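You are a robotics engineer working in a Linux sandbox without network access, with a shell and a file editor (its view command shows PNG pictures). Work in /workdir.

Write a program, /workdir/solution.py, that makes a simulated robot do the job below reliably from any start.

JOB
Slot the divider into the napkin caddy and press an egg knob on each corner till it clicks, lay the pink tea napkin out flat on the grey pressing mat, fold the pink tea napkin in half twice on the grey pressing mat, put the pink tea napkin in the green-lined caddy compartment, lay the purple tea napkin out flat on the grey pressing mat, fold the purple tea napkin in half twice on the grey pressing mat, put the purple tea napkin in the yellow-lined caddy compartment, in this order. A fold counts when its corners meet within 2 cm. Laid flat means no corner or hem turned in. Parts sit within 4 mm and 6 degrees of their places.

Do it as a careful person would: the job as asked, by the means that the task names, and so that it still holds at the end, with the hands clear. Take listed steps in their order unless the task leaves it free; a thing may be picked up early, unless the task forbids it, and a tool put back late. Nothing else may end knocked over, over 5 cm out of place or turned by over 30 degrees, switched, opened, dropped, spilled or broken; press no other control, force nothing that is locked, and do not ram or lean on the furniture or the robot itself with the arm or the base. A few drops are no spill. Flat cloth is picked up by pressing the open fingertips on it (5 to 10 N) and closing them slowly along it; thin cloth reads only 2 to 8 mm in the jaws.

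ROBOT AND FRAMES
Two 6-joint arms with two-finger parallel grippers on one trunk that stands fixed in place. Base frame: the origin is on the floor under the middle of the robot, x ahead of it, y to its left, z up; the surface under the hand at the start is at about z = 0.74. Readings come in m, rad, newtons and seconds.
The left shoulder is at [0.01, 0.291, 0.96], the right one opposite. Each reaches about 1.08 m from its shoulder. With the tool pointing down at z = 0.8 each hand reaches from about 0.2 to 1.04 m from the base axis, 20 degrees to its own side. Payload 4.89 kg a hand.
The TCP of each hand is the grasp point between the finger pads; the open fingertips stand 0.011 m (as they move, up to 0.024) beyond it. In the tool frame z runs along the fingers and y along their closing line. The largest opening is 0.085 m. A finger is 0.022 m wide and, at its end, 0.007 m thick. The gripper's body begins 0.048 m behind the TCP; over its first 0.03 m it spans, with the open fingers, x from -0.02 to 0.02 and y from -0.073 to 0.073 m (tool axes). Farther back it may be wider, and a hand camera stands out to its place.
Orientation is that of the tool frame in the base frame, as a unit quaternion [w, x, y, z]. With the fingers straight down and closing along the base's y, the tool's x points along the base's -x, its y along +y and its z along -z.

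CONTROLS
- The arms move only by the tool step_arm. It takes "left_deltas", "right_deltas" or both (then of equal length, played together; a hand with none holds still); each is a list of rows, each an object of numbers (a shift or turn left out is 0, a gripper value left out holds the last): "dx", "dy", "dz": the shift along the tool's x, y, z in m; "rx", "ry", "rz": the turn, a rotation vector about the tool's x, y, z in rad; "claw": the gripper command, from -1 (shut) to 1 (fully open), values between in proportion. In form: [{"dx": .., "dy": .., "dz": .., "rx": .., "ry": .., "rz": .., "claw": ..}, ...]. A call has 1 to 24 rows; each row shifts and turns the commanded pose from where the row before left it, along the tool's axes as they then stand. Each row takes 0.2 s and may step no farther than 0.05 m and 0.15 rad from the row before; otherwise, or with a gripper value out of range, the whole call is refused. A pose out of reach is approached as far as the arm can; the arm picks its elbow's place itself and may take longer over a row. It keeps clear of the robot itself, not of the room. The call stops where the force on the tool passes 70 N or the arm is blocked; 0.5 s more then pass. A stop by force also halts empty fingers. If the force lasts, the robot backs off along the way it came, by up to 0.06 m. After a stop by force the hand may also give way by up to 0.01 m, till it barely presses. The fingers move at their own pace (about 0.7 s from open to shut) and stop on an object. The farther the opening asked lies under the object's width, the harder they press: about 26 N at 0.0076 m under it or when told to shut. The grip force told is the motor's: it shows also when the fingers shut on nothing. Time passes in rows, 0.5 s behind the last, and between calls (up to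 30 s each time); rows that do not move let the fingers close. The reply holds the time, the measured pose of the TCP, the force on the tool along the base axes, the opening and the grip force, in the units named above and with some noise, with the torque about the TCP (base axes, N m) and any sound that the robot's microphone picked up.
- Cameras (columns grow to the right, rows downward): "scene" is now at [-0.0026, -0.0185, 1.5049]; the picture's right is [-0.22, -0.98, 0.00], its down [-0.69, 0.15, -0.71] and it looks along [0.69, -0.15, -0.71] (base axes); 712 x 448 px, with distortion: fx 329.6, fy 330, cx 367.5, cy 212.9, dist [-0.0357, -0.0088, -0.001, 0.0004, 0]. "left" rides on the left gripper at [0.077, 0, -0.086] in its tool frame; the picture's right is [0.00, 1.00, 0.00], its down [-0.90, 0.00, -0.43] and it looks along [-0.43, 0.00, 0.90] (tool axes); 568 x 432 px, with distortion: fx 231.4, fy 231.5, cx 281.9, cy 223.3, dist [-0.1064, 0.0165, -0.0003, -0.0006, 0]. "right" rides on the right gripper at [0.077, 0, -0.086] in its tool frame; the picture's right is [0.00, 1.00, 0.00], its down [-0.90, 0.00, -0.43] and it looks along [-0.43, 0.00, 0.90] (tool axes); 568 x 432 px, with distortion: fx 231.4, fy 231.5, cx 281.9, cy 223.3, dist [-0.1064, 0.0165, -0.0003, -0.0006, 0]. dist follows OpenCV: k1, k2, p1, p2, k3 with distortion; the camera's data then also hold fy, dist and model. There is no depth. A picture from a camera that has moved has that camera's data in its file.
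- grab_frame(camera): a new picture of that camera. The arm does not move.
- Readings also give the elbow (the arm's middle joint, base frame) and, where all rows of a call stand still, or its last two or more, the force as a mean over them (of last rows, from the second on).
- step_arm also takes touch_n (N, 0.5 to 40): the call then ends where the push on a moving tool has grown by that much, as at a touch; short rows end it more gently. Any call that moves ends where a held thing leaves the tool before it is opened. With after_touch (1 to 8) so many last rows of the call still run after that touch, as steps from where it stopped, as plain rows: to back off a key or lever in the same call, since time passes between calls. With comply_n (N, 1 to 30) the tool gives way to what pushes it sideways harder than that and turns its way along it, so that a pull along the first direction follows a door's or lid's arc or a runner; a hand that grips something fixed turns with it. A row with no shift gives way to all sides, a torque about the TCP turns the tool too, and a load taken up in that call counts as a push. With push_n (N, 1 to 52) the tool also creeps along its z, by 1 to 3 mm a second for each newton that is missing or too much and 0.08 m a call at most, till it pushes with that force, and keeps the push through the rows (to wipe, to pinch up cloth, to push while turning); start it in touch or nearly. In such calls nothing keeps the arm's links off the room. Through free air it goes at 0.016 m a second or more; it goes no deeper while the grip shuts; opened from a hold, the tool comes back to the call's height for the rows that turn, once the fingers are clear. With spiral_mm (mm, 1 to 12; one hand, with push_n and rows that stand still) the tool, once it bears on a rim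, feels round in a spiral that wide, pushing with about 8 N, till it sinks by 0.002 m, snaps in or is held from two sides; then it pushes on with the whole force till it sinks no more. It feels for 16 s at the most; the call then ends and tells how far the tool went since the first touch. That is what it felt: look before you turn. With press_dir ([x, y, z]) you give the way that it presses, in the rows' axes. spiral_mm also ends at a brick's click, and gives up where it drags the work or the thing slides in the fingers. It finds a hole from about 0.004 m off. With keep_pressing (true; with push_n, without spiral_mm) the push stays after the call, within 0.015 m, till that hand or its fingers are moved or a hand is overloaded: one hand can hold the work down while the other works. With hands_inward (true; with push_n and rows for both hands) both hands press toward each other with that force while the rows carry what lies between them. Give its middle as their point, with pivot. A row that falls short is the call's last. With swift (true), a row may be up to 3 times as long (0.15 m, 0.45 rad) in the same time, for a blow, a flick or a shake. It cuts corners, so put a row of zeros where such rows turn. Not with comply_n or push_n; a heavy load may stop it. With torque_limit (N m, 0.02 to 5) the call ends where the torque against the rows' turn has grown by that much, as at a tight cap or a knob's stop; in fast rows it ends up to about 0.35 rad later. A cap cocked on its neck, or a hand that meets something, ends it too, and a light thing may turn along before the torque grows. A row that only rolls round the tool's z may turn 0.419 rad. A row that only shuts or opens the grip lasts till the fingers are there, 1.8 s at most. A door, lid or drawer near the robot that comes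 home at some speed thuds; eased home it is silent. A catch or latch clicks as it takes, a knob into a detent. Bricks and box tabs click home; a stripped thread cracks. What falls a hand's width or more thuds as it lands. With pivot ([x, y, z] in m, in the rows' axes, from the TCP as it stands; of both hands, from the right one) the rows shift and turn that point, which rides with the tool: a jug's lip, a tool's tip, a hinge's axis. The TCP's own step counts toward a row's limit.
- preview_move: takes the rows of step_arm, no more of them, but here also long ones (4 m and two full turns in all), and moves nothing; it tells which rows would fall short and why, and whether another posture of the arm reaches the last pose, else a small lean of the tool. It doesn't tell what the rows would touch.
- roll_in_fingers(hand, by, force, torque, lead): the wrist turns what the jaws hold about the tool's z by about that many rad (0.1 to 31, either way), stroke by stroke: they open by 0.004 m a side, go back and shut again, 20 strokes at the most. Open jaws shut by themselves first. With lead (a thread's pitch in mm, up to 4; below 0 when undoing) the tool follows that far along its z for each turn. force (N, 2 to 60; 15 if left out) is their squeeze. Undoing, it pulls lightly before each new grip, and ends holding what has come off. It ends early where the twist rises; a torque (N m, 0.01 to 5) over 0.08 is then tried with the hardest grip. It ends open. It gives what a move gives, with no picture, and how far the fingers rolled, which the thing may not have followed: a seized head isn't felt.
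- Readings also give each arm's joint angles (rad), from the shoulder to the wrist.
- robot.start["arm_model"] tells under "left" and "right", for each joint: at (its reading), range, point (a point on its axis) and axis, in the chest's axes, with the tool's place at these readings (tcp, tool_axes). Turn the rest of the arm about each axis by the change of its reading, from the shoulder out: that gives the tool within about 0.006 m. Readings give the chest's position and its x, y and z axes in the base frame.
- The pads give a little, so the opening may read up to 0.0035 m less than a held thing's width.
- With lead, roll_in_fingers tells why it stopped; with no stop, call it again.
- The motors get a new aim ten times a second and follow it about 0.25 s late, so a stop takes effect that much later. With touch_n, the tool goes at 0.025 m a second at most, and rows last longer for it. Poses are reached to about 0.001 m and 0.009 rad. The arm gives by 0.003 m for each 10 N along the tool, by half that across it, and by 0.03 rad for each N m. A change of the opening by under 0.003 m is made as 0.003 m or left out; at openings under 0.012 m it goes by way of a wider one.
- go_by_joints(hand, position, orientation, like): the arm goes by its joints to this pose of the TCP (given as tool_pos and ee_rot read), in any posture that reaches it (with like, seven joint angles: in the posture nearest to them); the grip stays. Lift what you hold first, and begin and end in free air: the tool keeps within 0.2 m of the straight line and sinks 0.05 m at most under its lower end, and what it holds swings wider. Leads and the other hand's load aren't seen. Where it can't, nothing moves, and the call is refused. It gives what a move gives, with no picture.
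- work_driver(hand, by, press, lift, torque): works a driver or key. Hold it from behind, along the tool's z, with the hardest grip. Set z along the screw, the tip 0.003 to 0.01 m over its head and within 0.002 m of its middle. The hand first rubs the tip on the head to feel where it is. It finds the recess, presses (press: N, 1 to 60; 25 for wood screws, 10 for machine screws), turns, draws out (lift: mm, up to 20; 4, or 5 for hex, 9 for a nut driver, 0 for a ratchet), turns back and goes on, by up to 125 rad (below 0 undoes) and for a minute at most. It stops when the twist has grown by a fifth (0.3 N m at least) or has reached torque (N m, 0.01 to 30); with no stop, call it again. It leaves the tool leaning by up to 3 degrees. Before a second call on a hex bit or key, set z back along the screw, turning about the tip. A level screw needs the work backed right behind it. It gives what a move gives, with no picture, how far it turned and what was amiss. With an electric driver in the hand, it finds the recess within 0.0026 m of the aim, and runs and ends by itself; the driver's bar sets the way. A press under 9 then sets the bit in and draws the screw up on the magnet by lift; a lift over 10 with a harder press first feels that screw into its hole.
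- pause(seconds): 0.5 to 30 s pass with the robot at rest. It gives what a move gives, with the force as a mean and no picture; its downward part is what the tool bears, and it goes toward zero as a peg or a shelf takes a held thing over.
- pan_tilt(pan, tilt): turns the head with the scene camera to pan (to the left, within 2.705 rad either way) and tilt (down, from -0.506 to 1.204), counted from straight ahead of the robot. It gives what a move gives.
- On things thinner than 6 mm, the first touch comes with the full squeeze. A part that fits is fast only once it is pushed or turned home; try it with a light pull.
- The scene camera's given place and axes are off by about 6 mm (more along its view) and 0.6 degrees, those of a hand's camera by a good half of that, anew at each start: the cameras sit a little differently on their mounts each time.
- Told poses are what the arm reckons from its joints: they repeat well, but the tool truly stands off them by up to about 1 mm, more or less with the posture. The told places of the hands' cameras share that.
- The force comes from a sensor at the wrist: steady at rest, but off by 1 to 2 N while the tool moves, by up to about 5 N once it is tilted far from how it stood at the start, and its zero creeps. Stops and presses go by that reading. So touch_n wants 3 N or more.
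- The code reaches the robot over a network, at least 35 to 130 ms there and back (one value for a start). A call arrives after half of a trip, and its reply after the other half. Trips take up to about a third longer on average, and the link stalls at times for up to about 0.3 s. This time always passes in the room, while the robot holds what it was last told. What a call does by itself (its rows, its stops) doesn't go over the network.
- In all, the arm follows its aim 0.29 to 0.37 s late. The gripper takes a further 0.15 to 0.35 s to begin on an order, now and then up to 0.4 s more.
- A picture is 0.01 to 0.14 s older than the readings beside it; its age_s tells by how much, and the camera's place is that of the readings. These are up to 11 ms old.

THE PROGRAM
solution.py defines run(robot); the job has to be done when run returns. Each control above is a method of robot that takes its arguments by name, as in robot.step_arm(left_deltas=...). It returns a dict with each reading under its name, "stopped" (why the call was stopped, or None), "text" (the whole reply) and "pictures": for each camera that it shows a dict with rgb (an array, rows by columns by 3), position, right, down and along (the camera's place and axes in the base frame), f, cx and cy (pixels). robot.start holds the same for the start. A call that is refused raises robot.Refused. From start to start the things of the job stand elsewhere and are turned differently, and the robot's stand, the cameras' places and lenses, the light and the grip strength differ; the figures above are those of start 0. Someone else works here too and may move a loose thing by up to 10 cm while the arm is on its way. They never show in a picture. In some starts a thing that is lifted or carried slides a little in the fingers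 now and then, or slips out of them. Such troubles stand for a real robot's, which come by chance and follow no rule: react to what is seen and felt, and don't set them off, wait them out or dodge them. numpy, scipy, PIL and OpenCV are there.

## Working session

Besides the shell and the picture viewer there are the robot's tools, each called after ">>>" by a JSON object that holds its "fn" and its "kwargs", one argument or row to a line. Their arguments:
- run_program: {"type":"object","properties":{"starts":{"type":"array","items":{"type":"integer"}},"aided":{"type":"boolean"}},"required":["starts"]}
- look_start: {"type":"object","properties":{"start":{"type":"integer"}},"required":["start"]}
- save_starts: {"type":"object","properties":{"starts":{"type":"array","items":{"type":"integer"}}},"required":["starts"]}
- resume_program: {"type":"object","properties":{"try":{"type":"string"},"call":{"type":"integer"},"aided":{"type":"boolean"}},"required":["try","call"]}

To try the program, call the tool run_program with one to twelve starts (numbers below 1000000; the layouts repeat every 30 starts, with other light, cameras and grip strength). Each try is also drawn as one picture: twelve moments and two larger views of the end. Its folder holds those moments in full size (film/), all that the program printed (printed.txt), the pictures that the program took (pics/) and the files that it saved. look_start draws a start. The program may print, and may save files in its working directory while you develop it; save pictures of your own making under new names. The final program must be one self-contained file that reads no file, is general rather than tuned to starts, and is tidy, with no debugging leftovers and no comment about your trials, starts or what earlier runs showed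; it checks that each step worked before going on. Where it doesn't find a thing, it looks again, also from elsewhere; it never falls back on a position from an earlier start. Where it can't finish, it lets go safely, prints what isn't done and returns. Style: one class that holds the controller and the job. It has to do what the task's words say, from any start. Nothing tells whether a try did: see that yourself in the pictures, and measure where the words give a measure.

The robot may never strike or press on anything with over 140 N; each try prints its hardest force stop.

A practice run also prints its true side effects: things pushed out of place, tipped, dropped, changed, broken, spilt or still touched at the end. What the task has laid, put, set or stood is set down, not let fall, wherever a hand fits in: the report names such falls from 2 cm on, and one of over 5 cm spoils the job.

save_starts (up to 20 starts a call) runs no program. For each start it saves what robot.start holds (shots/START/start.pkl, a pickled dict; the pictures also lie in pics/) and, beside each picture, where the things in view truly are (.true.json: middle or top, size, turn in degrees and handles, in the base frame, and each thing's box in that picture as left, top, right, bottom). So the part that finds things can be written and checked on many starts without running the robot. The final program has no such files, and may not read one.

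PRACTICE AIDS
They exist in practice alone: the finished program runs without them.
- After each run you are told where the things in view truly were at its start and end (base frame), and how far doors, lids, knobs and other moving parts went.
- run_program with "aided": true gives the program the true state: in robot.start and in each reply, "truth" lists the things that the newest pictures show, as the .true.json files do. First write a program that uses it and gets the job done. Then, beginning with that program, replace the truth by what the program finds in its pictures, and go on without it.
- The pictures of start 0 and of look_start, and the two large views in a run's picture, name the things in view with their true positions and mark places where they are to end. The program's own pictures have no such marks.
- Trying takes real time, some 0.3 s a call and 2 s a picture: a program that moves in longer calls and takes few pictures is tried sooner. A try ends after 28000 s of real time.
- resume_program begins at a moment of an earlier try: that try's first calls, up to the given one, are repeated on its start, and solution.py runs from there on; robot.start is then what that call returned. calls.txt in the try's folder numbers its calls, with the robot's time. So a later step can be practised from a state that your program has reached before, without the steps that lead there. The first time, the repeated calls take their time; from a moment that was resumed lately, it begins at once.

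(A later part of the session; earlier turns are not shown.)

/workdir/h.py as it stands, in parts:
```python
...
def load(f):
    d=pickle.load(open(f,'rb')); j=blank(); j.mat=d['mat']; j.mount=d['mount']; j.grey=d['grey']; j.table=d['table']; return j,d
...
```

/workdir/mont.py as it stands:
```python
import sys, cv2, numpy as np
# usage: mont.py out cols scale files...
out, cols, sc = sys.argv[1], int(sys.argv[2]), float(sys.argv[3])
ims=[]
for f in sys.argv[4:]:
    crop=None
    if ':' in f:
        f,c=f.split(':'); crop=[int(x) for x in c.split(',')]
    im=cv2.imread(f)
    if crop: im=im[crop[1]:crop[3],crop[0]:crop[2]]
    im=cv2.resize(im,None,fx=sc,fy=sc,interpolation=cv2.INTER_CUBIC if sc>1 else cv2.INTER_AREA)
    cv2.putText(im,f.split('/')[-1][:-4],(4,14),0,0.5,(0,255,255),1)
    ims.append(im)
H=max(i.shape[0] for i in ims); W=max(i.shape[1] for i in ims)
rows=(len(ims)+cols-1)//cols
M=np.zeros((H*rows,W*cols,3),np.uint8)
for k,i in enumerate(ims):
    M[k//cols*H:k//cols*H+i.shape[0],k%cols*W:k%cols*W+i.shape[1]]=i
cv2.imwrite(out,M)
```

```bash
cd /workdir && cat src/00_head.py src/50_cloth.py
```

```text
"""Assemble the napkin caddy, then flatten, fold and stow two tea napkins.

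A hand's pose is (x, y, z, yaw, lean, roll): yaw turns the downward tool about
the vertical, lean tips the fingers away from the camera's side, and roll tips
them along their closing line. A frame is (x, y, yaw) on the table.
"""
from collections import namedtuple
from functools import partial
from itertools import chain

import cv2
import numpy as np
from scipy.optimize import least_squares
from scipy.spatial.transform import Rotation

HANDS = ("left", "right")
SIDE = {"left": 1.0, "right": -1.0}
SQUARE = np.array([[1.0, 1], [1, -1], [-1, -1], [-1, 1]])

# Arm and gripper geometry (m).
SHOULDER = (0.06, 0.42, 0.96)
ARM_SPAN, ARM_OFFSET, WRIST_LINK = 0.809, 0.134, 0.1
PALM, FLANGE, TOOL_LENGTH = 0.08, 0.14, 0.242  # behind the TCP
WRIST_GAP = 0.112  # the least distance between the axes of the two hands and wrists
WALL_GAPS = (0.05, 0.058, 0.072)  # from the wall to the camera, the flange and the wrist
HAND_CAMERA = np.array([0.077, 0.0, -0.086])
MOUNT_WEIGHTS = (300, 300, 200, 400, 400, 400)  # how firmly a camera is taken to sit as it is told to
JAW, FINGER_HALF, FINGER_THICK = 0.085, 0.011, 0.007
OPEN_TIP, TIP = 0.011, 0.0245  # the fingertips beyond the TCP, open and shut
FINGER_LINK, FINGER_INSET = 0.05715, 0.0935  # a finger swings on this link, shut at this share of it inward

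# The things of the job (m).
TABLE_Z, MAT_Z, MAT_HALF = 0.740, 0.745, 0.19
RIM_Z, LINING_Z, PEG_Z = 0.773, 0.748, 0.7765
CADDY_HALF = (0.206, 0.098)
PEG = (0.196, 0.085)
COMPARTMENT = 0.096
DIVIDER_HALF, DIVIDER_THICK, DIVIDER_Z, DIVIDER_TOP = 0.098, 0.010, 0.772, 0.797
SLOT_RISE = 0.007  # from the mat up to the slots' floor
EGG_Z, EGG_RISE = 0.760, 0.028  # an egg's middle on the mat, and from there up to a peg
EGG_HOLD = 0.015  # the TCP above a held egg's middle
NAPKIN = 0.297
STITCH = 0.0072  # from a hem to its line of stitches
LEDGE = 0.007  # how far the lower layer is to show beyond the upper one at the corners of the first fold
MIDDLE_LEDGE = 0.011  # the same midway, where it is pinched for the second fold

# How the jaws work on cloth, along a normal through a point: their first and last opening, the inner
# finger's place (None if both fingers move alike), how much lower the outer one stands, and the push.
Stroke = namedtuple("Stroke", "first last anchor step force")
HEAP_PLOUGH = Stroke(0.040, 0.0, -0.034, 0.0022, 10.0)
HEM_PLOUGH = Stroke(0.036, 0.0, -0.030, 0.0014, 10.0)
SPINE_PLOUGH = Stroke(0.050, 0.0, -0.038, 0.0030, 10.0)
PINCH = Stroke(0.044, 0.0, None, 0.0, 8.0)
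NUDGE = Stroke(0.0, 0.0, None, 0.0, 4.0)
LEAST_OPENING = 0.0125  # under which the jaws do not move in small steps
CREST_TILT = 0.45  # lays a fold's pinched crest over as it is set down
# How the left and the right hand may lean away from each other, the best first.
LEANS = ((0, 0), (0.15, 0.15), (0.27, 0.27), (0.36, 0.36), (0.1, 0.45), (0.45, 0.1),
         (-0.15, 0), (0, -0.15), (-0.3, 0), (0, -0.3))

# Colours as (tint, warmth) against the mat's grey: least and most of each.
COLOURS = {
    "wood": ((-0.32, -0.07), (0.22, 0.70)),
    "grey": ((-0.12, 0.12), (-0.25, 0.18)),
    "green": ((-1.30, -0.45), (-0.20, 0.50)),
    "yellow": ((-1.50, -0.42), (0.62, 2.00)),
    "brown": ((-0.10, 0.25), (0.36, 1.30)),
    "blue": ((-0.40, 0.08), (-1.30, -0.32)),
}


class Job:
    """The controller and the job."""

    class Stuck(Exception):
        """A step cannot be finished."""

    def __init__(self, robot):
        self.robot = robot
        self.reading = robot.start
        self.aim, self.pose = {}, {}
        for hand in HANDS:
            self.pose[hand] = np.zeros(6)
            self.resync(hand)
        self.mount = {camera: np.zeros(6) for camera in ("scene",) + HANDS}
        self.grey = {camera: np.array([0.05, 0.15]) for camera in self.mount}
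        self.heard = set()
        self.table = self.mat = self.caddy = self.napkin_place = None

    # ------------------------------------------------------- seeing napkins

    @staticmethod
    def dyed(view, colour, glare=True):
        """Where a map shows a napkin's colour, which pales where the picture is overexposed."""
        (tint, warmth), light = np.moveaxis(view["chroma"], -1, 0), view["rgb"].max(axis=-1)
        pale = glare & (light > max(0.88 * np.percentile(light * view["seen"], 99), 180))
        cloth = (tint > np.where(pale, -0.08, 0.19)) & (light > 45) & view["seen"]
        return cloth & ((tint - warmth > 0.33) == (colour == "purple"))

    def napkin_patch(self, view, colour):
        """The part of a map that a napkin covers, or None."""
        sure = self.dyed(view, colour, glare=False) & self.inside(view, self.table, -0.025)
        patches = self.blobs(view, self.dyed(view, colour) & self.inside(view, self.table, -0.005), 0.002, 0.003)
        return max(patches, key=lambda patch: sure[patch].sum(), default=None)

    def napkin_outline(self, picture, colour):
        """A napkin's outline in a picture, anticlockwise, and whether all of it is in view; or None."""
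        view = self.table_view(picture, cell=0.004)
        sure = self.dyed(view, colour, glare=False) & self.inside(view, self.table, -0.01)
        patches = self.blobs(view, sure, 0.003, 0.012)
        if not patches:
            return None
        view = self.overhead(picture, view["xy"][patches[0]].mean(axis=0), 0.33, MAT_Z, 0.001)
        patch = self.napkin_patch(view, colour)
        if patch is None:
            return None
        patch = patch.astype(np.uint8)
        contour = cv2.findContours(patch, cv2.RETR_EXTERNAL, cv2.CHAIN_APPROX_NONE)[0][0][::-1, 0]
        whole = view["seen"][cv2.dilate(patch, np.ones((7, 7), np.uint8)) > 0].all()
        return view["xy"][contour[:, 1], contour[:, 0]], whole

    def see_napkin(self, colour, near):
        """A napkin's whole outline from above."""
        def guesses():
            yield near
            for picture in self.views_of_table():
                found = self.napkin_outline(picture, colour)
                yield found and self.box(found[0])[0]

        for guess in guesses():
            for height in () if guess is None else (0.42, 0.5, 0.58):
                hand = "left" if guess[1] > -0.05 else "right"
                self.park([other for other in HANDS if other != hand])
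                found = self.napkin_outline(self.look(hand, guess, height, self.outward(hand, guess)), colour)
                if found is None:
                    break
                guess = self.napkin_place = self.box(found[0])[0]
                if found[1]:
                    return found[0]
        raise self.Stuck(f"the {colour} napkin was not found")

    def vertices(self, outline):
        """Indices of the outline's points at which its convex hull bends."""
        kept = list(np.sort(cv2.convexHull(outline.astype(np.float32), returnPoints=False)[:, 0]))
        while len(kept) > 3:
            points = outline[kept]
            before, chords = np.roll(points, 1, axis=0), np.roll(points, -1, axis=0) - np.roll(points, 1, axis=0)
            bulges = [abs((point - start) @ self.across(self.unit(chord)))
                      for point, start, chord in zip(points, before, chords)]
            if min(bulges) > 0.007:
                break
            del kept[int(np.argmin(bulges))]
        return kept

    def inner_angle(self, outline, index):
        """The outline's angle at a point, between its courses a little way off on either side."""
        near, far = (np.take(outline, index + np.array([steps, -steps]), axis=0, mode="wrap") for steps in (10, 45))
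        ahead, back = far - near
        return (self.bearing(back) - self.bearing(ahead)) % (2 * np.pi)

    def brim(self, outline, point, normal):
        """The point, moved along a normal to the outline's outermost place across a finger's width."""
        offsets = outline - point
        near = offsets[(np.abs(offsets @ self.across(normal)) < 0.011) & (np.abs(offsets @ normal) < 0.025)]
        return point + normal * (np.percentile(near @ normal, 80) if len(near) else 0.0)

    @staticmethod
    def best_path(gain):
        """The way down a table's rows, a column aside at most from row to row, that gathers the most; with its mean."""
        totals = [gain[0]]
        for row in gain[1:]:
            padded = np.pad(totals[-1] - 0.1, 1, constant_values=-1e3)
            totals.append(row + np.max([padded[:-2], totals[-1], padded[2:]], axis=0))
        path = [int(totals[-1].argmax())]
        for total in totals[-2::-1]:
            first = max(path[-1] - 1, 0)
            path.append(first + int(total[first:path[-1] + 2].argmax()))
        return np.array(path[::-1]), totals[-1].max() / len(gain)

    def hem_lines(self, picture, colour, origin, along, inward, length):
        """How far inward of a line a folded napkin's brim and its uppermost hem run, every 2 mm of a stretch.
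        The innermost line of stitches tells the hem; NaN if none shows."""
        runs, offsets = np.arange(0.0, length, 0.0005), np.arange(-0.025, 0.055, 0.0005)
        points = origin + runs[:, None, None] * along + offsets[:, None] * inward
        rgb, seen = self.sample(picture, np.insert(points, 2, self.floor(origin) + 0.002, axis=-1))
        rgb = cv2.GaussianBlur(rgb, (0, 0), 0.6, sigmaY=4.0)[::4]
        cloth = self.dyed(dict(rgb=rgb, chroma=self.chroma(picture, rgb), seen=seen[::4]), colour)
        brim = np.argmax(cloth & np.roll(cloth, -4, axis=1), axis=1)
        light = np.log(rgb.sum(axis=-1) + 12)
        near, far = (np.array([np.roll(light, k, axis=1), np.roll(light, -k, axis=1)]) - light for k in (3, 6))
        sharp = (4 * near.mean(axis=0) - far.mean(axis=0)) / 3
        grain = np.median(np.abs(sharp[cloth])) if cloth.any() else 1.0
        gain = np.clip(np.minimum(near.min(axis=0), sharp) / max(2.5 * grain, 0.004), 0, 1) * cloth
        gain[:, -6:] = 0
        hem, outer = np.full(len(gain), np.nan), brim + 3
        while True:
            path, strength = self.best_path(np.where(np.arange(len(offsets)) > outer[:, None] + 4, gain, 0.0))
            if strength < 0.42:
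                return offsets[brim], hem
            outer = np.maximum(path, outer)
            hem = offsets[outer] - STITCH

    def ledge(self, picture, colour, corner, along, inward, length=0.09):
        """How far the uppermost hem lies inside the brim, at the start and the end of a stretch beside a corner."""
        brim, hem = self.hem_lines(picture, colour, corner + 0.025 * along, along, inward, length)
        return np.median((hem - brim)[:15]), np.median((hem - brim)[-12:])

    def peek(self, places, height, yaw):
        """Close pictures of a place for each hand named."""
        self.park([hand for hand in HANDS if hand not in places])
        self.travel({hand: self.viewpoint(hand, place, height, yaw) for hand, place in places.items()}, JAW, 0.86)
        return [self.shoot(hand) for hand in places]

    # ----------------------------------------------------- handling napkins

    def tipped(self, place, z, yaw, lean=0.0, roll=0.0):
        """The pose with the shut fingertips at a place."""
        pose = self.posed(place, z, yaw, lean, roll)
        pose[:3] -= self.rotation(yaw, lean, roll).apply([0, 0, TIP])
        return pose

    def reaching(self, hand, place, z, yaw, lean=0.0, roll=0.0):
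        """The same, tipped outward as far as reach needs."""
        way = self.heading(self.outward(hand, place) - yaw)
        for tilt in np.arange(0.0, 0.9, 0.04):
            pose = self.tipped(place, z, yaw, *([lean, roll] + tilt * way))
            if self.reachable(hand, pose):
                return pose
        return self.within_reach(hand, self.tipped(place, z, yaw, lean, roll))

    def fingertips(self, pose):
        return pose[:3] + self.rotation(*pose[3:]).apply([0, 0, TIP])

    def floor(self, place):
        if np.all(self.offsets_in(self.caddy, place) < CADDY_HALF):
            return LINING_Z
        return MAT_Z if self.on_mat(place) else TABLE_Z

    def has_room(self, place):
        """Whether fingers can work at a place, which is on the table and away from the caddy's walls."""
        off = self.offsets_in(self.caddy, place)
        in_compartment = np.all(np.abs(off - [COMPARTMENT, 0.0]) < 0.068)
        return place[0] > self.near_edge() + 0.02 and (in_compartment or np.any(off - CADDY_HALF > 0.03))

    def near_edge(self):
        return self.table[:, 0].min()

    def holding(self, hand):
        return self.opening(hand) > 0.0006 and self.reading[hand + "_gripper_force"] > 1.0

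    def stroke_poses(self, grips, stroke, width, rise=0.0):
        """The hands' poses at one opening of a stroke; a grip is (point, normal, yaw, lean)."""
        drawn_back = TIP - OPEN_TIP + FINGER_LINK * (np.cos(np.arcsin(JAW / 2 / FINGER_LINK - FINGER_INSET))
                                                     - np.cos(np.arcsin(width / 2 / FINGER_LINK - FINGER_INSET)))
        slope = stroke.step / (max(width, 0.016) + FINGER_THICK)
        rise += abs(slope) * (width + FINGER_THICK) / 2 - drawn_back
        poses = {}
        for hand, (point, normal, yaw, lean) in grips.items():
            place = point if stroke.anchor is None else point + (stroke.anchor + width / 2) * normal
            roll = -slope * np.sign(self.across(self.heading(yaw)) @ normal)
            poses[hand] = self.tipped(place, self.floor(point) + FINGER_HALF * abs(np.sin(lean)) + rise, yaw, lean, roll)
        return poses

    def can_take(self, poses):
        return self.apart(poses) and all(map(self.reachable, poses, poses.values()))

    def can_stroke(self, grips, stroke):
        return all(self.has_room(grip[0]) for grip in grips.values()) and \
            all(self.can_take(self.stroke_poses(grips, stroke, width, rise))
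                for width, rise in ((stroke.first, 0.04), (stroke.last, -0.005)))

    def lone_grip(self, point, normal, stroke):
        """A grip for one hand that can make a stroke there, as upright as may be; or None.
        Without a normal the jaws close across the arm's plane."""
        for lean in (0.0, 0.15, 0.3, 0.45, 0.6):
            for hand in HANDS if point[1] > -0.05 else HANDS[::-1]:
                plane = self.outward(hand, point)
                way = self.across(self.heading(plane)) if normal is None else normal
                grips = {hand: (point, way, plane + self.wrap(self.bearing(way) + np.pi / 2 - plane, np.pi), lean)}
                if self.can_stroke(grips, stroke):
                    return grips
        return None

    def pair_grips(self, points, normal, stroke, track=None, choices=LEANS):
        """Grips for the left and the right hand at two points, with the cameras outboard where the wrists allow
        it, and leaning as room and reach need, there and on the track from their middle; None if there are none."""
        along = self.wrap(self.bearing(points[1] - points[0]) + np.pi / 2)
        holds = {}
        for hand, point in zip(HANDS, points):
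            yaw = along - SIDE[hand] * np.pi / 2
            inboard = abs(yaw - self.outward(hand, point)) > 2.85
            holds[hand] = (point, yaw + inboard * SIDE[hand] * np.pi, 1 - 2 * inboard)
        for leans in choices:
            grips = {hand: (point, normal, yaw, sign * lean)
                     for (hand, (point, yaw, sign)), lean in zip(holds.items(), leans)}
            middle, hold = self.hold(grips, stroke)
            if self.can_stroke(grips, stroke) and (track is None or self.can_carry(hold, track(middle))):
                return grips
        return None

    def reach_poses(self, poses, jaws=None, **options):
        return self.move({hand: [pose] for hand, pose in poses.items()}, jaws, **options)

    def bear_down(self, grips, stroke):
        """Bring the fingertips down where a stroke begins, till they press; False if they did not get there."""
        self.park([hand for hand in HANDS if hand not in grips])
        if not self.travel(self.stroke_poses(grips, stroke, stroke.first, 0.07), stroke.first, 0.84):
            return False
        self.reach_poses(self.stroke_poses(grips, stroke, stroke.first, 0.002), step=0.018)
        return self.reach_poses({hand: self.pose[hand] for hand in grips}, rest=2, push_n=stroke.force)

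    def rise(self, hands, height):
        """Lift the hands out of a push."""
        self.reach_poses({hand: self.shifted(hand, height) for hand in hands}, step=0.012, rest=1)
        for hand in hands:
            self.resync(hand)

    def work_jaws(self, grips, stroke):
        """Press the fingertips on the cloth and slowly open or shut them along it."""
        if self.bear_down(grips, stroke):
            last = max(stroke.last, LEAST_OPENING)
            widths = [*np.linspace(stroke.first, last, int(abs(last - stroke.first) / 0.004) + 1), stroke.last]
            if stroke.anchor is None:
                self.move({hand: [self.pose[hand]] * len(widths[1:]) for hand in grips}, widths[1:], push_n=stroke.force)
            else:
                self.plough(grips, stroke, widths)
            for _ in range(2):
                if not stroke.last and any(self.reading[hand + "_gripper_force"] < 2 for hand in grips):
                    self.set_jaws(grips, 0.0)
        self.rise(grips, 0.018)

    def plough(self, grips, stroke, widths):
        """Take the jaws through openings while the hands shift so that the inner fingers stay in their places."""
        stages = [self.stroke_poses(grips, stroke, width, 0.0 if width else 0.001) for width in widths]
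        paths = {}
        for hand in grips:
            path = self.pose[hand] + [poses[hand] - stages[0][hand] for poses in stages]
            paths[hand] = np.stack([(path[:-1] + path[1:]) / 2, path[1:]], axis=1).reshape(-1, 6)
        self.move(paths, np.repeat(widths[1:], 2), rest=0 if stroke.last else 3)

    def take(self, grips, stroke):
        """Pick up cloth; True if every hand got some, else they let go again."""
        self.work_jaws(grips, stroke)
        caught = all(map(self.holding, grips))
        if not caught:
            self.release(grips)
        return caught

    def nudge(self, grips, shifts):
        """Press lightly on the uppermost layer with shut fingers and slide it."""
        if grips is None:
            return
        if self.bear_down(grips, NUDGE):
            slid = {hand: self.pose[hand] + [*shift, 0, 0, 0, 0] for hand, shift in zip(grips, shifts)}
            self.reach_poses(slid, step=0.003, rest=1)
        self.rise(grips, 0.018)

    def hold(self, grips, stroke):
        """The middle between the shut fingertips, and each hand's offset from it and attitude."""
        poses = self.stroke_poses(grips, stroke._replace(step=0.0), 0.0)
        middle = np.mean([self.fingertips(pose)[:2] for pose in poses.values()], axis=0)
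        return middle, {hand: (self.fingertips(pose)[:2] - middle, pose[3:]) for hand, pose in poses.items()}

    def held_poses(self, hold, x, y, rise, turn, *tilt):
        """The hands' poses with the hold's middle at a place over the mat, turned, and tipped toward x and y."""
        poses = {}
        for hand, (offset, (yaw, *slant)) in hold.items():
            slant = slant + self.placed(np.array([0, 0, -yaw - turn]), tilt or (0.0, 0.0))
            poses[hand] = self.reaching(hand, self.placed(np.array([x, y, turn]), offset), MAT_Z + rise, yaw + turn, *slant)
        return poses

    def can_carry(self, hold, track):
        stages = np.array([[poses[hand] for hand in hold] for poses in (self.held_poses(hold, *point) for point in track)])
        stages = np.concatenate(np.linspace(stages[:-1], stages[1:], 4))
        return all(self.apart(dict(zip(hold, poses))) for poses in stages)

    def carry(self, hold, track, step=0.045):
        """Take a hold through waypoints for as long as a hand has cloth; True if every hand still has."""
        stages = [self.held_poses(hold, *point) for point in track]
        while stages and any(map(self.holding, hold)):
            if self.move({hand: [poses[hand] for poses in stages] for hand in hold}, step=step, rest=1):
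                break
            gaps = [sum(np.linalg.norm(poses[hand][:3] - self.pose[hand][:3]) for hand in hold) for poses in stages]
            self.reach_poses(stages[int(np.argmin(gaps))], step=step)
            stages = stages[int(np.argmin(gaps)) + 1:]
        return all(map(self.holding, hold))

    def drag_track(self, middle, turn, length, x, y, tilt=0.0):
        """Waypoints that lift cloth of some length till it hangs free, let it down in front of the table and
        draw it over the table's edge, which irons out what trails, to a place on the mat."""
        front, rise = self.near_edge() - (0.05 if length < NAPKIN else 0.07), min(0.3 * length, 0.075)
        halfway = 0.6 * middle + 0.4 * np.array([front, y])
        return [(*middle, 0.04, 0.0), (*halfway, length + 0.03, turn / 2), (front, y, length + 0.02, turn),
                (front, y, rise, turn), (x - 0.12, y, rise, turn), (x - 0.02, y, 0.025, turn, -tilt, 0.0),
                (x, y, 0.009, turn, -tilt, 0.0)]

    def drag(self, grips, stroke, track):
        """Take the napkin and lay it down along a track; True if no hand missed or lost it."""
        if not self.take(grips, stroke):
            return False
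        middle, hold = self.hold(grips, stroke)
        track = track(middle)
        kept = self.carry(hold, track[:4]) and self.carry(hold, track[4:], 0.035)
        if not kept:
            self.carry(hold, self.drag_track(middle, track[-1][3], NAPKIN, self.mat[0] + 0.15, track[-1][1])[4:])
        self.release(hold)
        return kept

    def release(self, hands, width=0.015):
        """Open a little and draw the fingers off the cloth along their length."""
        self.set_jaws(hands, width)
        back = {hand: self.pose[hand] - np.append(self.aim[hand][1].apply([0, 0, 0.04]), [0, 0, 0]) for hand in hands}
        self.reach_poses({hand: self.within_reach(hand, pose) for hand, pose in back.items()}, step=0.02)
```

```bash
cd /workdir && cat dbg.py; cat s3.py; ls runs/054_start*/p*_s*.png | head -80 | tr '\n' ' '; python3 s3.py 054
```

```text
import pickle, zlib
_n=[0]; V={}; SALT=0; RNG=[None]; CAP=[3000]; ST=dict(colour='pink',stage='')
def seed(robot): RNG[0]=np.random.default_rng(zlib.crc32(repr(robot.start['left_tool_pos']).encode()+repr(robot.start['right_tool_pos']).encode())+SALT)
def choose(*a): return a[RNG[0].integers(len(a))]
def wrap(name):
    def deco(f):
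        old=getattr(Job,name); setattr(Job,name,lambda j,*a,**k:f(j,lambda *b,**c:old(j,*b,**c),*a,**k))
    return deco
def nearest(j,c):
    L=j.robot.things('tea napkin'); return min(L,key=lambda t:np.linalg.norm(np.array(t['centre'][:2])-c[:2])) if L else None
def dump(j,name,pic,**k): pickle.dump(dict(k,colour=ST['colour'],stage=ST['stage'],mat=j.mat,caddy=j.caddy,pic=pic,mount=j.mount,grey=j.grey,table=j.table),open(name,'wb'))
def mm(x): return np.nan_to_num(1000*np.asarray(x,float),nan=999).round().astype(int).tolist()
def corners(n):
    if not n: return ''
    C=np.array(n['own_corners']); D=np.linalg.norm(C[:,None]-C,axis=2); d=np.sort(D[np.triu_indices(4,1)])
    return 'FOUR %d %s'%(1000*d[-1],mm(C-C.mean(0))) if d[-1]<.08 else 'PAIRS %s'%mm([(C[a]-C[b])*np.sign(C[a,2]-C[b,2]+1e-6) for a in range(4) for b in range(a) if D[a,b]<.07]) if d[1]<.07 else 'Z %s'%mm(C[:,2]-MAT_Z)
@wrap('shoot')
def _(j,f,c):
    p=f(c); j.robot.last=p; return p
@wrap('see_napkin')
def _(j,f,colour,near):
    if time.time()-j.robot.t0>CAP[0]: raise j.Stuck('time')
    ST['colour']=colour; o=f(colour,near); c=j.box(o)[0]; v=j.overhead(j.robot.last,c,0.24,MAT_Z,0.0012); n=nearest(j,c); _n[0]+=1
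    im=np.ascontiguousarray(np.clip(v['rgb'],0,255).astype(np.uint8)); px=lambda p:tuple(np.round((np.array(p[:2])-v['xy'][0,0])/v['cell']).astype(int).tolist())
    for p in o[j.vertices(o)]: cv2.circle(im,px(p),2,(255,255,0),-1)
    for p in n['own_corners'] if n else (): cv2.circle(im,px(p),5,(0,255,0),1)
    ST.update(im=im,px=px,file='d%02d.png'%_n[0],text='%s %.2f/%s'%(ST['stage'],j.spread(o),n and n['lies_open'])); save()
    dump(j,'d%02d.pkl'%_n[0],j.robot.last,outline=o,nap=n)
    log('SEE',_n[0],colour,ST['stage'],'%.2f'%j.spread(o),n and n['lies_open'],'box',mm(2*j.box(o)[1]),'top',n and n['top_z'],corners(n)); return o
def save():
    im=np.ascontiguousarray(ST['im'].transpose(1,0,2)[::-1,::-1]); cv2.putText(im,ST['text'],(200,14),0,0.5,(255,255,255),1); cv2.imwrite(ST['file'],im[...,::-1])
@wrap('bear_down')
def _(j,f,grips,stroke):
    if 'im' in ST:
        for h,g in grips.items(): cv2.line(ST['im'],ST['px'](g[0]),ST['px'](g[0]-0.015*g[1]),(0,0,255) if h=='left' else (0,0,0),2)
        save()
    ok=f(grips,stroke); log('PRESS',ok,mm(stroke[:2]),{h[0]:np.round([*g[0],*g[2:]],3).tolist() for h,g in grips.items()}); return ok
@wrap('take')
def _(j,f,grips,stroke):
    ok=f(grips,stroke); log('BITE',ST['stage'],ok,len(grips),'pinch' if stroke.anchor is None else 'plough',mm(stroke.first),ST.get('bite')); return ok
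@wrap('work_jaws')
def _(j,f,grips,stroke):
    f(grips,stroke); ST['bite']=[(round(1000*j.opening(h),1),round(j.reading[h+'_gripper_force'])) for h in grips]
@wrap('carry')
def _(j,f,*a):
    ok=f(*a)
    if not ok: log('LOST')
    return ok
@wrap('flaws')
def _(j,f,o):
    r=f(o); log('FLAWS',mm([x[0] for x in r])); return r
@wrap('peek')
def _(j,f,places,height,yaw):
    P=f(places,height,yaw)
    for p,place in zip(P,places.values()):
        _n[0]+=1; n=nearest(j,place); dump(j,'c%02d.pkl'%_n[0],p,place=place,nap=n)
    log('PEEK',_n[0],ST['stage'],corners(n)); return P
@wrap('ledge')
def _(j,f,picture,colour,corner,along,inward,*a):
    r=f(picture,colour,corner,along,inward,*a); log('LEDGE',mm(r),np.round([*corner,*along,*inward],4).tolist()); return r
@wrap('nudge')
def _(j,f,grips,shifts):
    log('NUDGE',grips and len(grips),mm(shifts)); f(grips,shifts)
def staged(name,tag,before=None):
    @wrap(name)
    def _(j,f,*a):
        ST['stage']=tag
        if before: before()
        r=f(*a); log('STEP',name,r is not None if name in ('flatten','stow') else r,'t=%.0f/%.0f'%(j.reading['clock'],time.time()-j.robot.t0),V); return r
def vary(tag): pass
for name,tag in (('flatten','flat'),('fold_first','fold1'),('square_up','square'),('fold_second','fold2'),('stow','stow')): staged(name,tag,lambda tag=tag:vary(tag))
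@wrap('close_corner')
def _(j,f,*a):
    r=f(*a); log('STEP close_corner',ST['stage'],r); return r
@wrap('fit_eggs')
def _(j,f):
    f(); log('ASSEMBLED',j.reading['clock'],time.time()-j.robot.t0)
    log('CAL',repr(dict(mat=j.mat.tolist(),table=j.table.tolist(),caddy=j.caddy.tolist(),mount={k:v.tolist() for k,v in j.mount.items()},grey={k:v.tolist() for k,v in j.grey.items()})))
def whole(robot):
    r=Spy(robot); j=Job(r); seed(robot); j.run(); j.shoot('scene')
    for n in r.things('tea napkin'): log('FINAL',n['centre'],n['lies_open'],n['top_z'],corners(n))
    log('END',j.reading['clock'],time.time()-r.t0)
import glob,re,sys,numpy as np
def xy(l):
    m=re.search(r'(\[\[.*\]\])$',l.strip())
    if not m or 'PAIRS' in l or ' Z ' in l: return 'gross'
    C=np.array(eval(m.group(1)),float); return '%d/%d'%(np.linalg.norm(C[:,None,:2]-C[:,:2],axis=2).max(),np.linalg.norm(C[:,None]-C,axis=2).max())
for d in sorted(glob.glob('runs/%s_start*'%sys.argv[1])):
    s=''; pre=''
    for l in open(d+'/log.txt'):
        w=l.split()
        if not w or w[0]=='.': continue
        if w[0]=='SEE' and w[3]=='square': pre=l[l.find('PAIRS')+6:].strip().replace(' ','')
        if w[0]=='HEM': c,b,u=map(int,w[-3:]); s+='\n%s %s in%d up%d'%(d[-2:],pre,c-b,u-c)
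        if w[0]=='BITE' and w[2]=='False' and w[1]!='flat': s+=' MISS '+w[1]
        if w[0]=='SNAP':
            o=re.findall(r'\(([-\d.]+),',l)
            s+={'pinch':' #%s %s'%(w[1],'/'.join(o)),'regrip':' re'+o[0],'hang':' h'+o[0],'laid':' L'+xy(l),'plough':'\n        #%s %s P%s'%(w[1],o[0],xy(l)),'shang':' H%s(%s)'%(xy(l),o[0]),'slaid':' L'+xy(l)}[w[2]]
        if w[0]=='STEP' and w[1] in('fold_second','stow'): s+=' '+re.search(r'\{.*\}',l).group(0).replace("'",'').replace(' ','').replace('0.0','').replace('0.','.')
        if w[0]=='SEE' and w[3] in('fold2','stow'): s+=' =%s'%xy(l)
        if w[0]=='PAT': s+=' pat'
    print(s,end='')
runs/054_start66/p24_shang.png runs/054_start66/p25_slaid.png runs/054_start66/p48_shang.png runs/054_start66/p49_slaid.png runs/054_start67/p47_shang.png runs/054_start67/p48_slaid.png runs/054_start69/p23_shang.png runs/054_start69/p24_slaid.png runs/054_start69/p47_shang.png runs/054_start69/p48_slaid.png runs/054_start70/p64_shang.png runs/054_start70/p65_slaid.png runs/054_start71/p24_shang.png runs/054_start71/p25_slaid.png runs/054_start71/p71_shang.png runs/054_start71/p72_slaid.png runs/054_start72/p30_shang.png runs/054_start72/p31_slaid.png runs/054_start72/p76_shang.png runs/054_start72/p77_slaid.png runs/054_start74/p24_shang.png runs/054_start74/p25_slaid.png runs/054_start74/p50_shang.png runs/054_start74/p51_slaid.png runs/054_start75/p43_shang.png runs/054_start75/p44_slaid.png runs/054_start75/p68_shang.png runs/054_start75/p69_slaid.png runs/054_start76/p32_shang.png runs/054_start76/p33_slaid.png runs/054_start76/p57_shang.png runs/054_start76/p58_slaid.png runs/054_start77/p23_shang.png runs/054_start77/p24_slaid.png runs/054_start77/p48_shang.png runs/054_start77/p49_slaid.png runs/054_start79/p22_shang.png runs/054_start79/p23_slaid.png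 runs/054_start79/p48_shang.png runs/054_start79/p49_slaid.png runs/054_start81/p25_shang.png runs/054_start81/p26_slaid.png runs/054_start81/p55_shang.png runs/054_start81/p56_slaid.png 
66 [[11,28,10],[12,14,1]] in6 up4 #17 2.9/3.2 h2.9 L31/31 {w:58,re:0,tilt:.2} =30/30 =30/30
        #23 2.9 P33/34 H42/42(2.9) L18/18 {step:012,w:5} =17/17
66 [[7,0,5],[11,4,5]] in5 up4 #40 2.9/1.9 re3.5 h3.5 L12/14 {w:44,re:1,tilt:.45} =12/13 =12/13
        #47 4.8 P13/14 H41/45(4.5) L24/24 {step:03,w:5} =24/24
67 [[-10,-12,2],[-7,-7,3]] in8 up4 #18 7.6/2.0 re7.6 h2.4 L118/118 {w:44,re:1,tilt:.45} =gross
67 [[10,-1,8],[11,-5,4]] in7 up4 #39 3.6/3.2 h3.6 L31/31 {w:58,re:0,tilt:.45} =30/30 pat =32/32
        #46 2.4 P26/26 H49/53(2.4) L37/38 {step:03,w:4} =36/37
69 [[10,-5,4],[8,2,9]] in7 up4 #14 2.7/2.4 re2.7 h2.7 L13/14 {w:44,re:1,tilt:.2} =13/14 pat =15/15
        #22 1.7 P15/15 H101/101(1.7) L110/110 {step:03,w:4} =gross
69 [[12,-6,5],[-12,4,4]] in7 up4 #39 3.1/2.7 re4.1 h4.1 L24/24 {w:44,re:1,tilt:.45} =25/25 =25/25
        #46 2.4 P25/25 H35/37(2.4) L11/13 {step:03,w:4} =11/13
70 [[20,13,0],[11,-7,4]] in15 up4 #31 2.7/2.0 re2.0 h2.0 L213/213 {w:44,re:1,tilt:.45} =gross
70 [[-6,-3,0],[7,1,0]] in3 up3 #56 3.2/7.6 re2.7 h2.7 L51/51 {w:58,re:1,tilt:.45} =50/51 =50/51
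        #63 2.4 P51/51 H29/39(2.4) L39/39 {step:03,w:5} =41/41
71 [[-7,8,6],[-9,-1,8]] in7 up4 #15 3.7/3.2 re3.7 h3.7 L8/16 {w:58,re:1,tilt:.45} =8/16 pat =9/14
        #23 2.8 P10/16 H44/44(2.8) L34/35 {step:012,w:4} =34/35
71 [[10,3,8],[-11,-1,1]] in8 up4 #43 8.5/2.3 h2.3 L98/98 {w:44,re:0,tilt:.2} =gross
71 [[-6,-2,3],[9,-4,5]] in3 up4 #64 3.2/2.8 h2.8 L25/26 {w:44,re:0,tilt:.45} =25/25 =25/25
        #70 2.3 P25/25 H33/38(2.3) L24/25 {step:012,w:5} =24/25
72 [[-11,-2,1],[-10,4,2]] in7 up4 #21 3.2/2.7 re2.7 h2.7 L12/15 {w:58,re:1,tilt:.45} =12/16 pat =12/16
        #29 2.7 P13/18 H27/35(2.7) L19/23 {step:03,w:5} =19/23
72 [[8,-3,2],[6,0,4]] in3 up4 #50 8.0/2.1 h2.1 L209/210 {w:44,re:0,tilt:.2} =gross
72 [[11,-5,11],[-8,3,3]] in4 up4 #68 3.2/2.3 h3.2 L10/12 {w:58,re:0,tilt:.2} =10/12 pat =10/12
        #75 2.7 P13/16 H40/48(2.7) L28/28 {step:012,w:4}
74 [[6,-9,5],[5,-3,4]] in6 up4 #17 3.1/2.8 h3.1 L15/16 {w:44,re:0,tilt:.45} =15/16 =15/16
        #23 2.5 P16/17 H21/29(2.5) L15/16 {step:03,w:5} =14/15
74 [[13,1,4],[15,2,4]] in11 up4 #43 3.7/2.5 h3.7 L27/27 {w:58,re:0,tilt:.45} =27/27 =27/27
        #49 2.5 P28/28 H33/41(2.5) L36/36 {step:012,w:5} =36/36
75 [[7,-1,5],[-10,2,3]] in7 up4 #15 7.6/2.3 h1.9 L79/79 {w:44,re:0,tilt:.45} =79/79
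75 [[-10,-8,4],[9,6,8]] in8 up4 #36 2.7/2.3 h2.7 L17/18 {w:58,re:0,tilt:.2} =17/18 =17/18
        #42 2.3 P18/18 H26/33(2.3) L25/25 {step:012,w:4} =25/25
75 [[12,-1,5],[10,-5,4]] in6 up4 #61 2.7/2.3 h2.7 L14/14 {w:58,re:0,tilt:.45} =14/15 =14/15
        #67 2.3 P15/15 H59/60(2.3) L26/27 {step:03,w:5} =26/27
76 [[7,-6,4],[-1,3,1]] in3 up3 #25 3.3/2.3 h3.3 L12/12 {w:58,re:0,tilt:.45} =11/11 =11/11
        #31 2.3 P11/12 H43/50(2.3) L19/20 {step:03,w:4} =17/19
76 [[-8,2,9],[11,-2,4]] in7 up4 #49 2.6/2.3 h2.6 L13/15 {w:44,re:0,tilt:.45} =13/15 pat =13/14
        #56 2.3 P14/15 H23/28(2.3) L17/17 {step:03,w:4} =17/17
77 [[11,3,6],[8,5,6]] in6 up4 #15 2.8/2.8 h2.8 L18/21 {w:58,re:0,tilt:.2} =20/22 pat =20/21
        #22 2.8 P18/19 H45/47(2.8) L14/16 {step:03,w:4} =13/15
77 [[5,1,0],[-11,-3,3]] in8 up4 #40 3.2/2.8 h3.2 L18/20 {w:58,re:0,tilt:.45} =18/20 pat =19/20
        #47 2.1 P18/19 H66/68(2.1) L70/72 {step:012,w:4} =70/72
79 [[-9,0,7],[-4,4,9]] in13 up4 #15 3.3/2.4 h3.3 L42/42 {w:58,re:0,tilt:.45} =42/42 =42/42
        #21 8.4 P41/41 H31/33(2.4) L33/33 {step:03,w:5} =33/33
79 [[8,5,4],[8,2,1]] in7 up4 #40 3.3/2.4 re2.9 h2.9 L13/13 {w:58,re:1,tilt:.45} =13/13 =13/13
        #47 2.4 P15/15 H37/38(2.4) L22/22 {step:03,w:5} =22/22
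81 [[7,-9,7],[8,-5,5]] in4 up3 #16 2.4/2.4 re2.9 h2.9 L19/22 {w:44,re:1,tilt:.45} =18/21 pat =16/18
        #24 2.9 P21/23 H51/59(2.9) L38/39 {step:03,w:5} =38/39
81 [[10,-5,0],[7,-5,6]] in4 up4 #47 2.9/1.9 h2.9 L15/20 {w:58,re:0,tilt:.45} =15/20 pat =12/17
        #54 2.4 P18/21 H40/50(2.4) L21/23 {step:03,w:5} =21/23
```

```bash
cd /workdir && python3 mont.py tmp/m.png 4 0.8 runs/054_start75/p67_plough.png runs/054_start75/p68_shang.png runs/054_start75/p69_slaid.png runs/054_start75/d70.png runs/054_start76/p31_plough.png runs/054_start76/p32_shang.png runs/054_start76/p33_slaid.png runs/054_start76/d34.png runs/054_start71/p23_plough.png runs/054_start71/p24_shang.png runs/054_start71/p25_slaid.png runs/054_start71/d26.png; ls runs/054_start75/film | head -20; cat dev.py
```

```text
00_0s.png
01_44s.png
02_82s.png
03_143s.png
04_232s.png
05_315s.png
06_498s.png
07_659s.png
08_815s.png
09_971s.png
10_1137s.png
11_1299s.png

import time
np.set_printoptions(precision=4, suppress=True, linewidth=170)
_log=open('log.txt','w')
def log(*a): print(*a,file=_log,flush=True)
class Spy:
    def __init__(s, robot):
        s.r=robot; s.start=robot.start; s.Refused=robot.Refused; s.truth=robot.start.get('truth'); s.t0=time.time(); s.quiet=False
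        if 'left_tool_pos' not in s.start: s.start=robot.pause(seconds=0.5)
    def __getattr__(s, n):
        f=getattr(s.r,n)
        def g(**k):
            L=f(**k)
            if n=='grab_frame': s.truth=L.get('truth')
            if n=='step_arm' and not s.quiet:
                used=[h for h in HANDS if h+'_deltas' in k]
                extra=[l.replace('the force on the tool changed by as much as was asked','TOUCH').split('; the commanded')[0][:120] for l in L['text'].split('\n') if not l.startswith(('left_','right_','chest','head','clock','left joints allow','right joints allow'))]
                log('  . t=%.1f/%.0f n%d'%(L['clock'],time.time()-s.t0,len(k[used[0]+'_deltas'])),*['%s %.4f %.4f %.4f f%+.1f%+.1f%+.1f o%.1f g%.0f'%(h[0],*L[h+'_tool_pos'],*L[h+'_ft_force'],1000*L[h+'_opening'],L[h+'_gripper_force']) for h in used],{a:b for a,b in k.items() if 'deltas' not in a} or '',extra or '')
            return L
        return g
    def things(s,n): return [t for t in (s.truth or []) if t['name']==n]
    def nap(s,ref=None):
        L=s.things('tea napkin')
        if ref is not None and L: L=[min(L,key=lambda t:np.linalg.norm(np.array(t['centre'][:2])-ref[:2]))]
        for n in L: log('   TRUE nap',n['centre'],n['own_corners'],n['lies_open'],n['top_z'])
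        return L[0] if L else None
```

View /workdir/tmp/m.png

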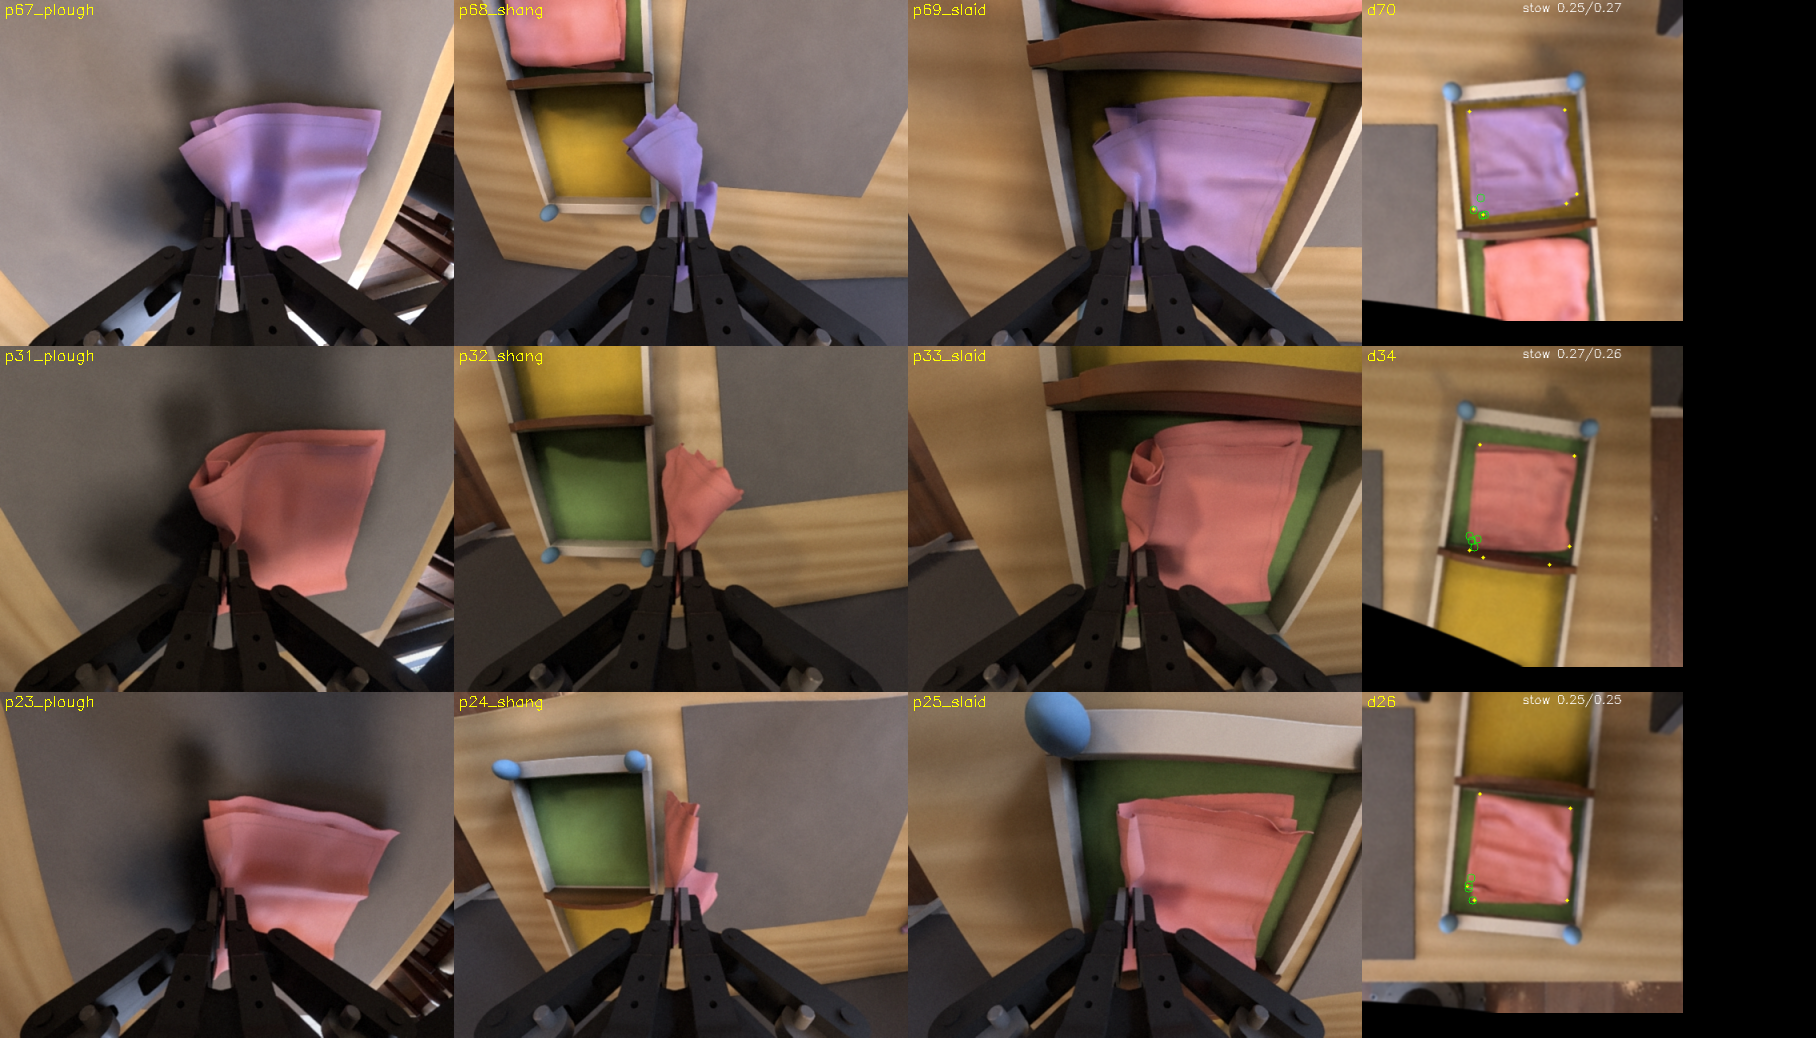

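```bash
cd /workdir && cat > t36.py <<'E'
import glob,pickle,sys,re,numpy as np
np.set_printoptions(linewidth=200)
def frame(p,n):
    u=p['pic']['right'][:2].copy(); u/=np.linalg.norm(u)
    C=np.array(n['own_corners']); c=np.array(n['centre'])[:2]; m=C[:,:2].mean(0)-c
    if m@u<0: u=-u
    v=np.array([-u[1],u[0]])
    if m@v<0: v=-v
    return np.c_[C[:,:2]@u,C[:,:2]@v,C[:,2]]
R=[]
for d in sorted(glob.glob('runs/%s_start*'%sys.argv[1])):
    for f in sorted(glob.glob(d+'/p*_plough.png')):
        k=int(re.search(r'p(\d+)_',f).group(1))
        try: P=[pickle.load(open(d+'/p%02d.pkl'%i,'rb')) for i in (k,k+2)]
        except Exception as e: continue
        A,B=[frame(p,p['nap']) for p in P]
        order=np.argsort(-A[:,2]); A=A[order]; B=B[order]; A-=A.mean(0); B-=B.mean(0)
        r=lambda X:' '.join('%3d'%x for x in np.round(1000*X))
        print(d[-2:],k,order,'| before u',r(A[:,0]),' v',r(A[:,1]),'| after u',r(B[:,0]),' v',r(B[:,1]),'| du',r(B[:,0]-A[:,0]),' dv',r(B[:,1]-A[:,1]))
        if np.abs(B).max()<.03: R.append(np.r_[A[:,0],A[:,1],B[:,0],B[:,1]])
R=1000*np.array(R); print(R.mean(0).round()); print(R.std(0).round())
E
python3 t36.py 054
```

```text
66 23 [2 0 1 3] | before u   4  12  -5 -11  v   1 -12  -3  14 | after u   1  11  -7  -5  v   3  -2  -2   2 | du  -3   0  -2   5  dv   2   9   1 -12
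66 47 [0 2 1 3] | before u  -6   5   6  -5  v   2   5  -6  -2 | after u  -5   3   9  -7  v   0   4 -11   7 | du   1  -2   4  -2  dv  -2  -1  -5   9
67 46 [2 3 1 0] | before u   2  -5   4  -1  v  11 -15   5   0 | after u   4  -4   1   0  v   1 -24  10  13 | du   2   1  -3   1  dv -10  -9   5  13
69 22 [1 3 0 2] | before u  -8   4   2   2  v   2  -3   8  -7 | after u -45  33  33 -21  v  42 -36 -22  16 | du -37  29  31 -23  dv  40 -33 -30  23
69 46 [1 3 0 2] | before u  -5   4   4  -4  v   6  -9  13 -11 | after u  -5   5   3  -4  v  -3  -1   5   0 | du   0   1  -1   0  dv -10   8  -9  11
70 63 [1 3 0 2] | before u  25 -13   3 -16  v -19   3   3  14 | after u  12   4   4 -20  v -11  -5   3  13 | du -13  16   1  -4  dv   8  -8   0   0
71 23 [2 3 1 0] | before u   4  -1   3  -6  v   4  -5   2  -1 | after u   2   0   3  -5  v  -4 -15   1  18 | du  -2   1  -1   1  dv  -8 -11  -1  19
71 70 [3 1 0 2] | before u   4   3 -11   4  v -15   3   4   9 | after u  -2  -4   4   2  v -16   7   3   6 | du  -6  -7  15  -3  dv  -1   5  -1  -3
72 29 [3 2 1 0] | before u   6  -7  -5   6  v  -1   0  -2   2 | after u   1 -11   7   4  v   0   0  -6   6 | du  -5  -4  12  -3  dv   1  -1  -4   4
72 75 [2 1 0 3] | before u  -6   7   4  -4  v   3  -1  -1  -1 | after u -17   8   5   3  v  12  -1  -5  -6 | du -10   1   1   8  dv   9   0  -4  -6
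74 23 [1 3 0 2] | before u  -7   2   9  -4  v  -1  -1   0   2 | after u  -3  -7   7   4  v  -5   2   0   3 | du   4  -9  -2   8  dv  -3   3   0   0
74 49 [2 0 1 3] | before u   0   1   1  -2  v   1   5  12 -17 | after u  -7  -2   5   4  v   7  13   3 -23 | du  -7  -3   4   6  dv   7   9  -9  -6
75 42 [1 2 0 3] | before u   3   2   1  -6  v  -1 -11   7   4 | after u   0  -9   7   2  v   4   9   1 -14 | du  -4 -11   7   8  dv   5  20  -6 -18
75 67 [3 1 2 0] | before u  -1  -1   7  -5  v  -3   3   5  -4 | after u  -2  -2  10  -6  v -17   9   0   8 | du   0  -2   2   0  dv -14   6  -5  13
76 31 [1 2 3 0] | before u  -2   5   3  -5  v  -3   4   0  -1 | after u  -6  -4   8   2  v  -3   9  -6   0 | du  -4  -9   5   7  dv   0   5  -6   1
76 56 [0 1 3 2] | before u   6  -8   6  -3  v   3   1  -1  -3 | after u   6 -11   5   1  v   1  -2   0   1 | du   0  -3  -1   4  dv  -2  -3   1   4
77 22 [0 2 1 3] | before u   3  -2   8 -10  v  -5   7  -4   2 | after u  -8   2   6   0  v   0   6  -4  -2 | du -11   4  -2  10  dv   5  -1   0  -5
77 47 [2 1 0 3] | before u  -3   2   5  -5  v   3   4   4 -11 | after u -15   5  15  -5  v  23 -45   4  18 | du -12   3  10   0  dv  20 -48   0  29
79 21 [2 1 0 3] | before u   1  -3  -2   3  v  19  -2 -22   5 | after u   2  -2  -5   5  v  18  -7 -15   3 | du   0   1  -3   2  dv  -1  -5   7  -2
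79 47 [0 1 2 3] | before u  -3  -1   9  -5  v  -2   2   4  -4 | after u -12   0   5   7  v  -1  -4  13  -8 | du  -9   1  -3  12  dv   1  -6   9  -4
81 24 [1 3 2 0] | before u -11   5  -3  10  v  -3   3   6  -6 | after u -12   0   9   3  v -20  15  13  -8 | du  -1  -5  12  -6  dv -17  13   7  -2
81 54 [3 0 1 2] | before u -11   6   7  -2  v  -1   0   1   0 | after u -13   1   7   5  v  -4  -1   4   1 | du  -2  -5   0   7  dv  -3  -2   3   1
[ 0.  1.  2. -3. -0. -1.  1.  0. -3. -1.  5. -0. -2.  1.  0.  1.]
[8. 6. 5. 6. 8. 6. 7. 7. 7. 6. 4. 6. 9. 9. 7. 9.]
```

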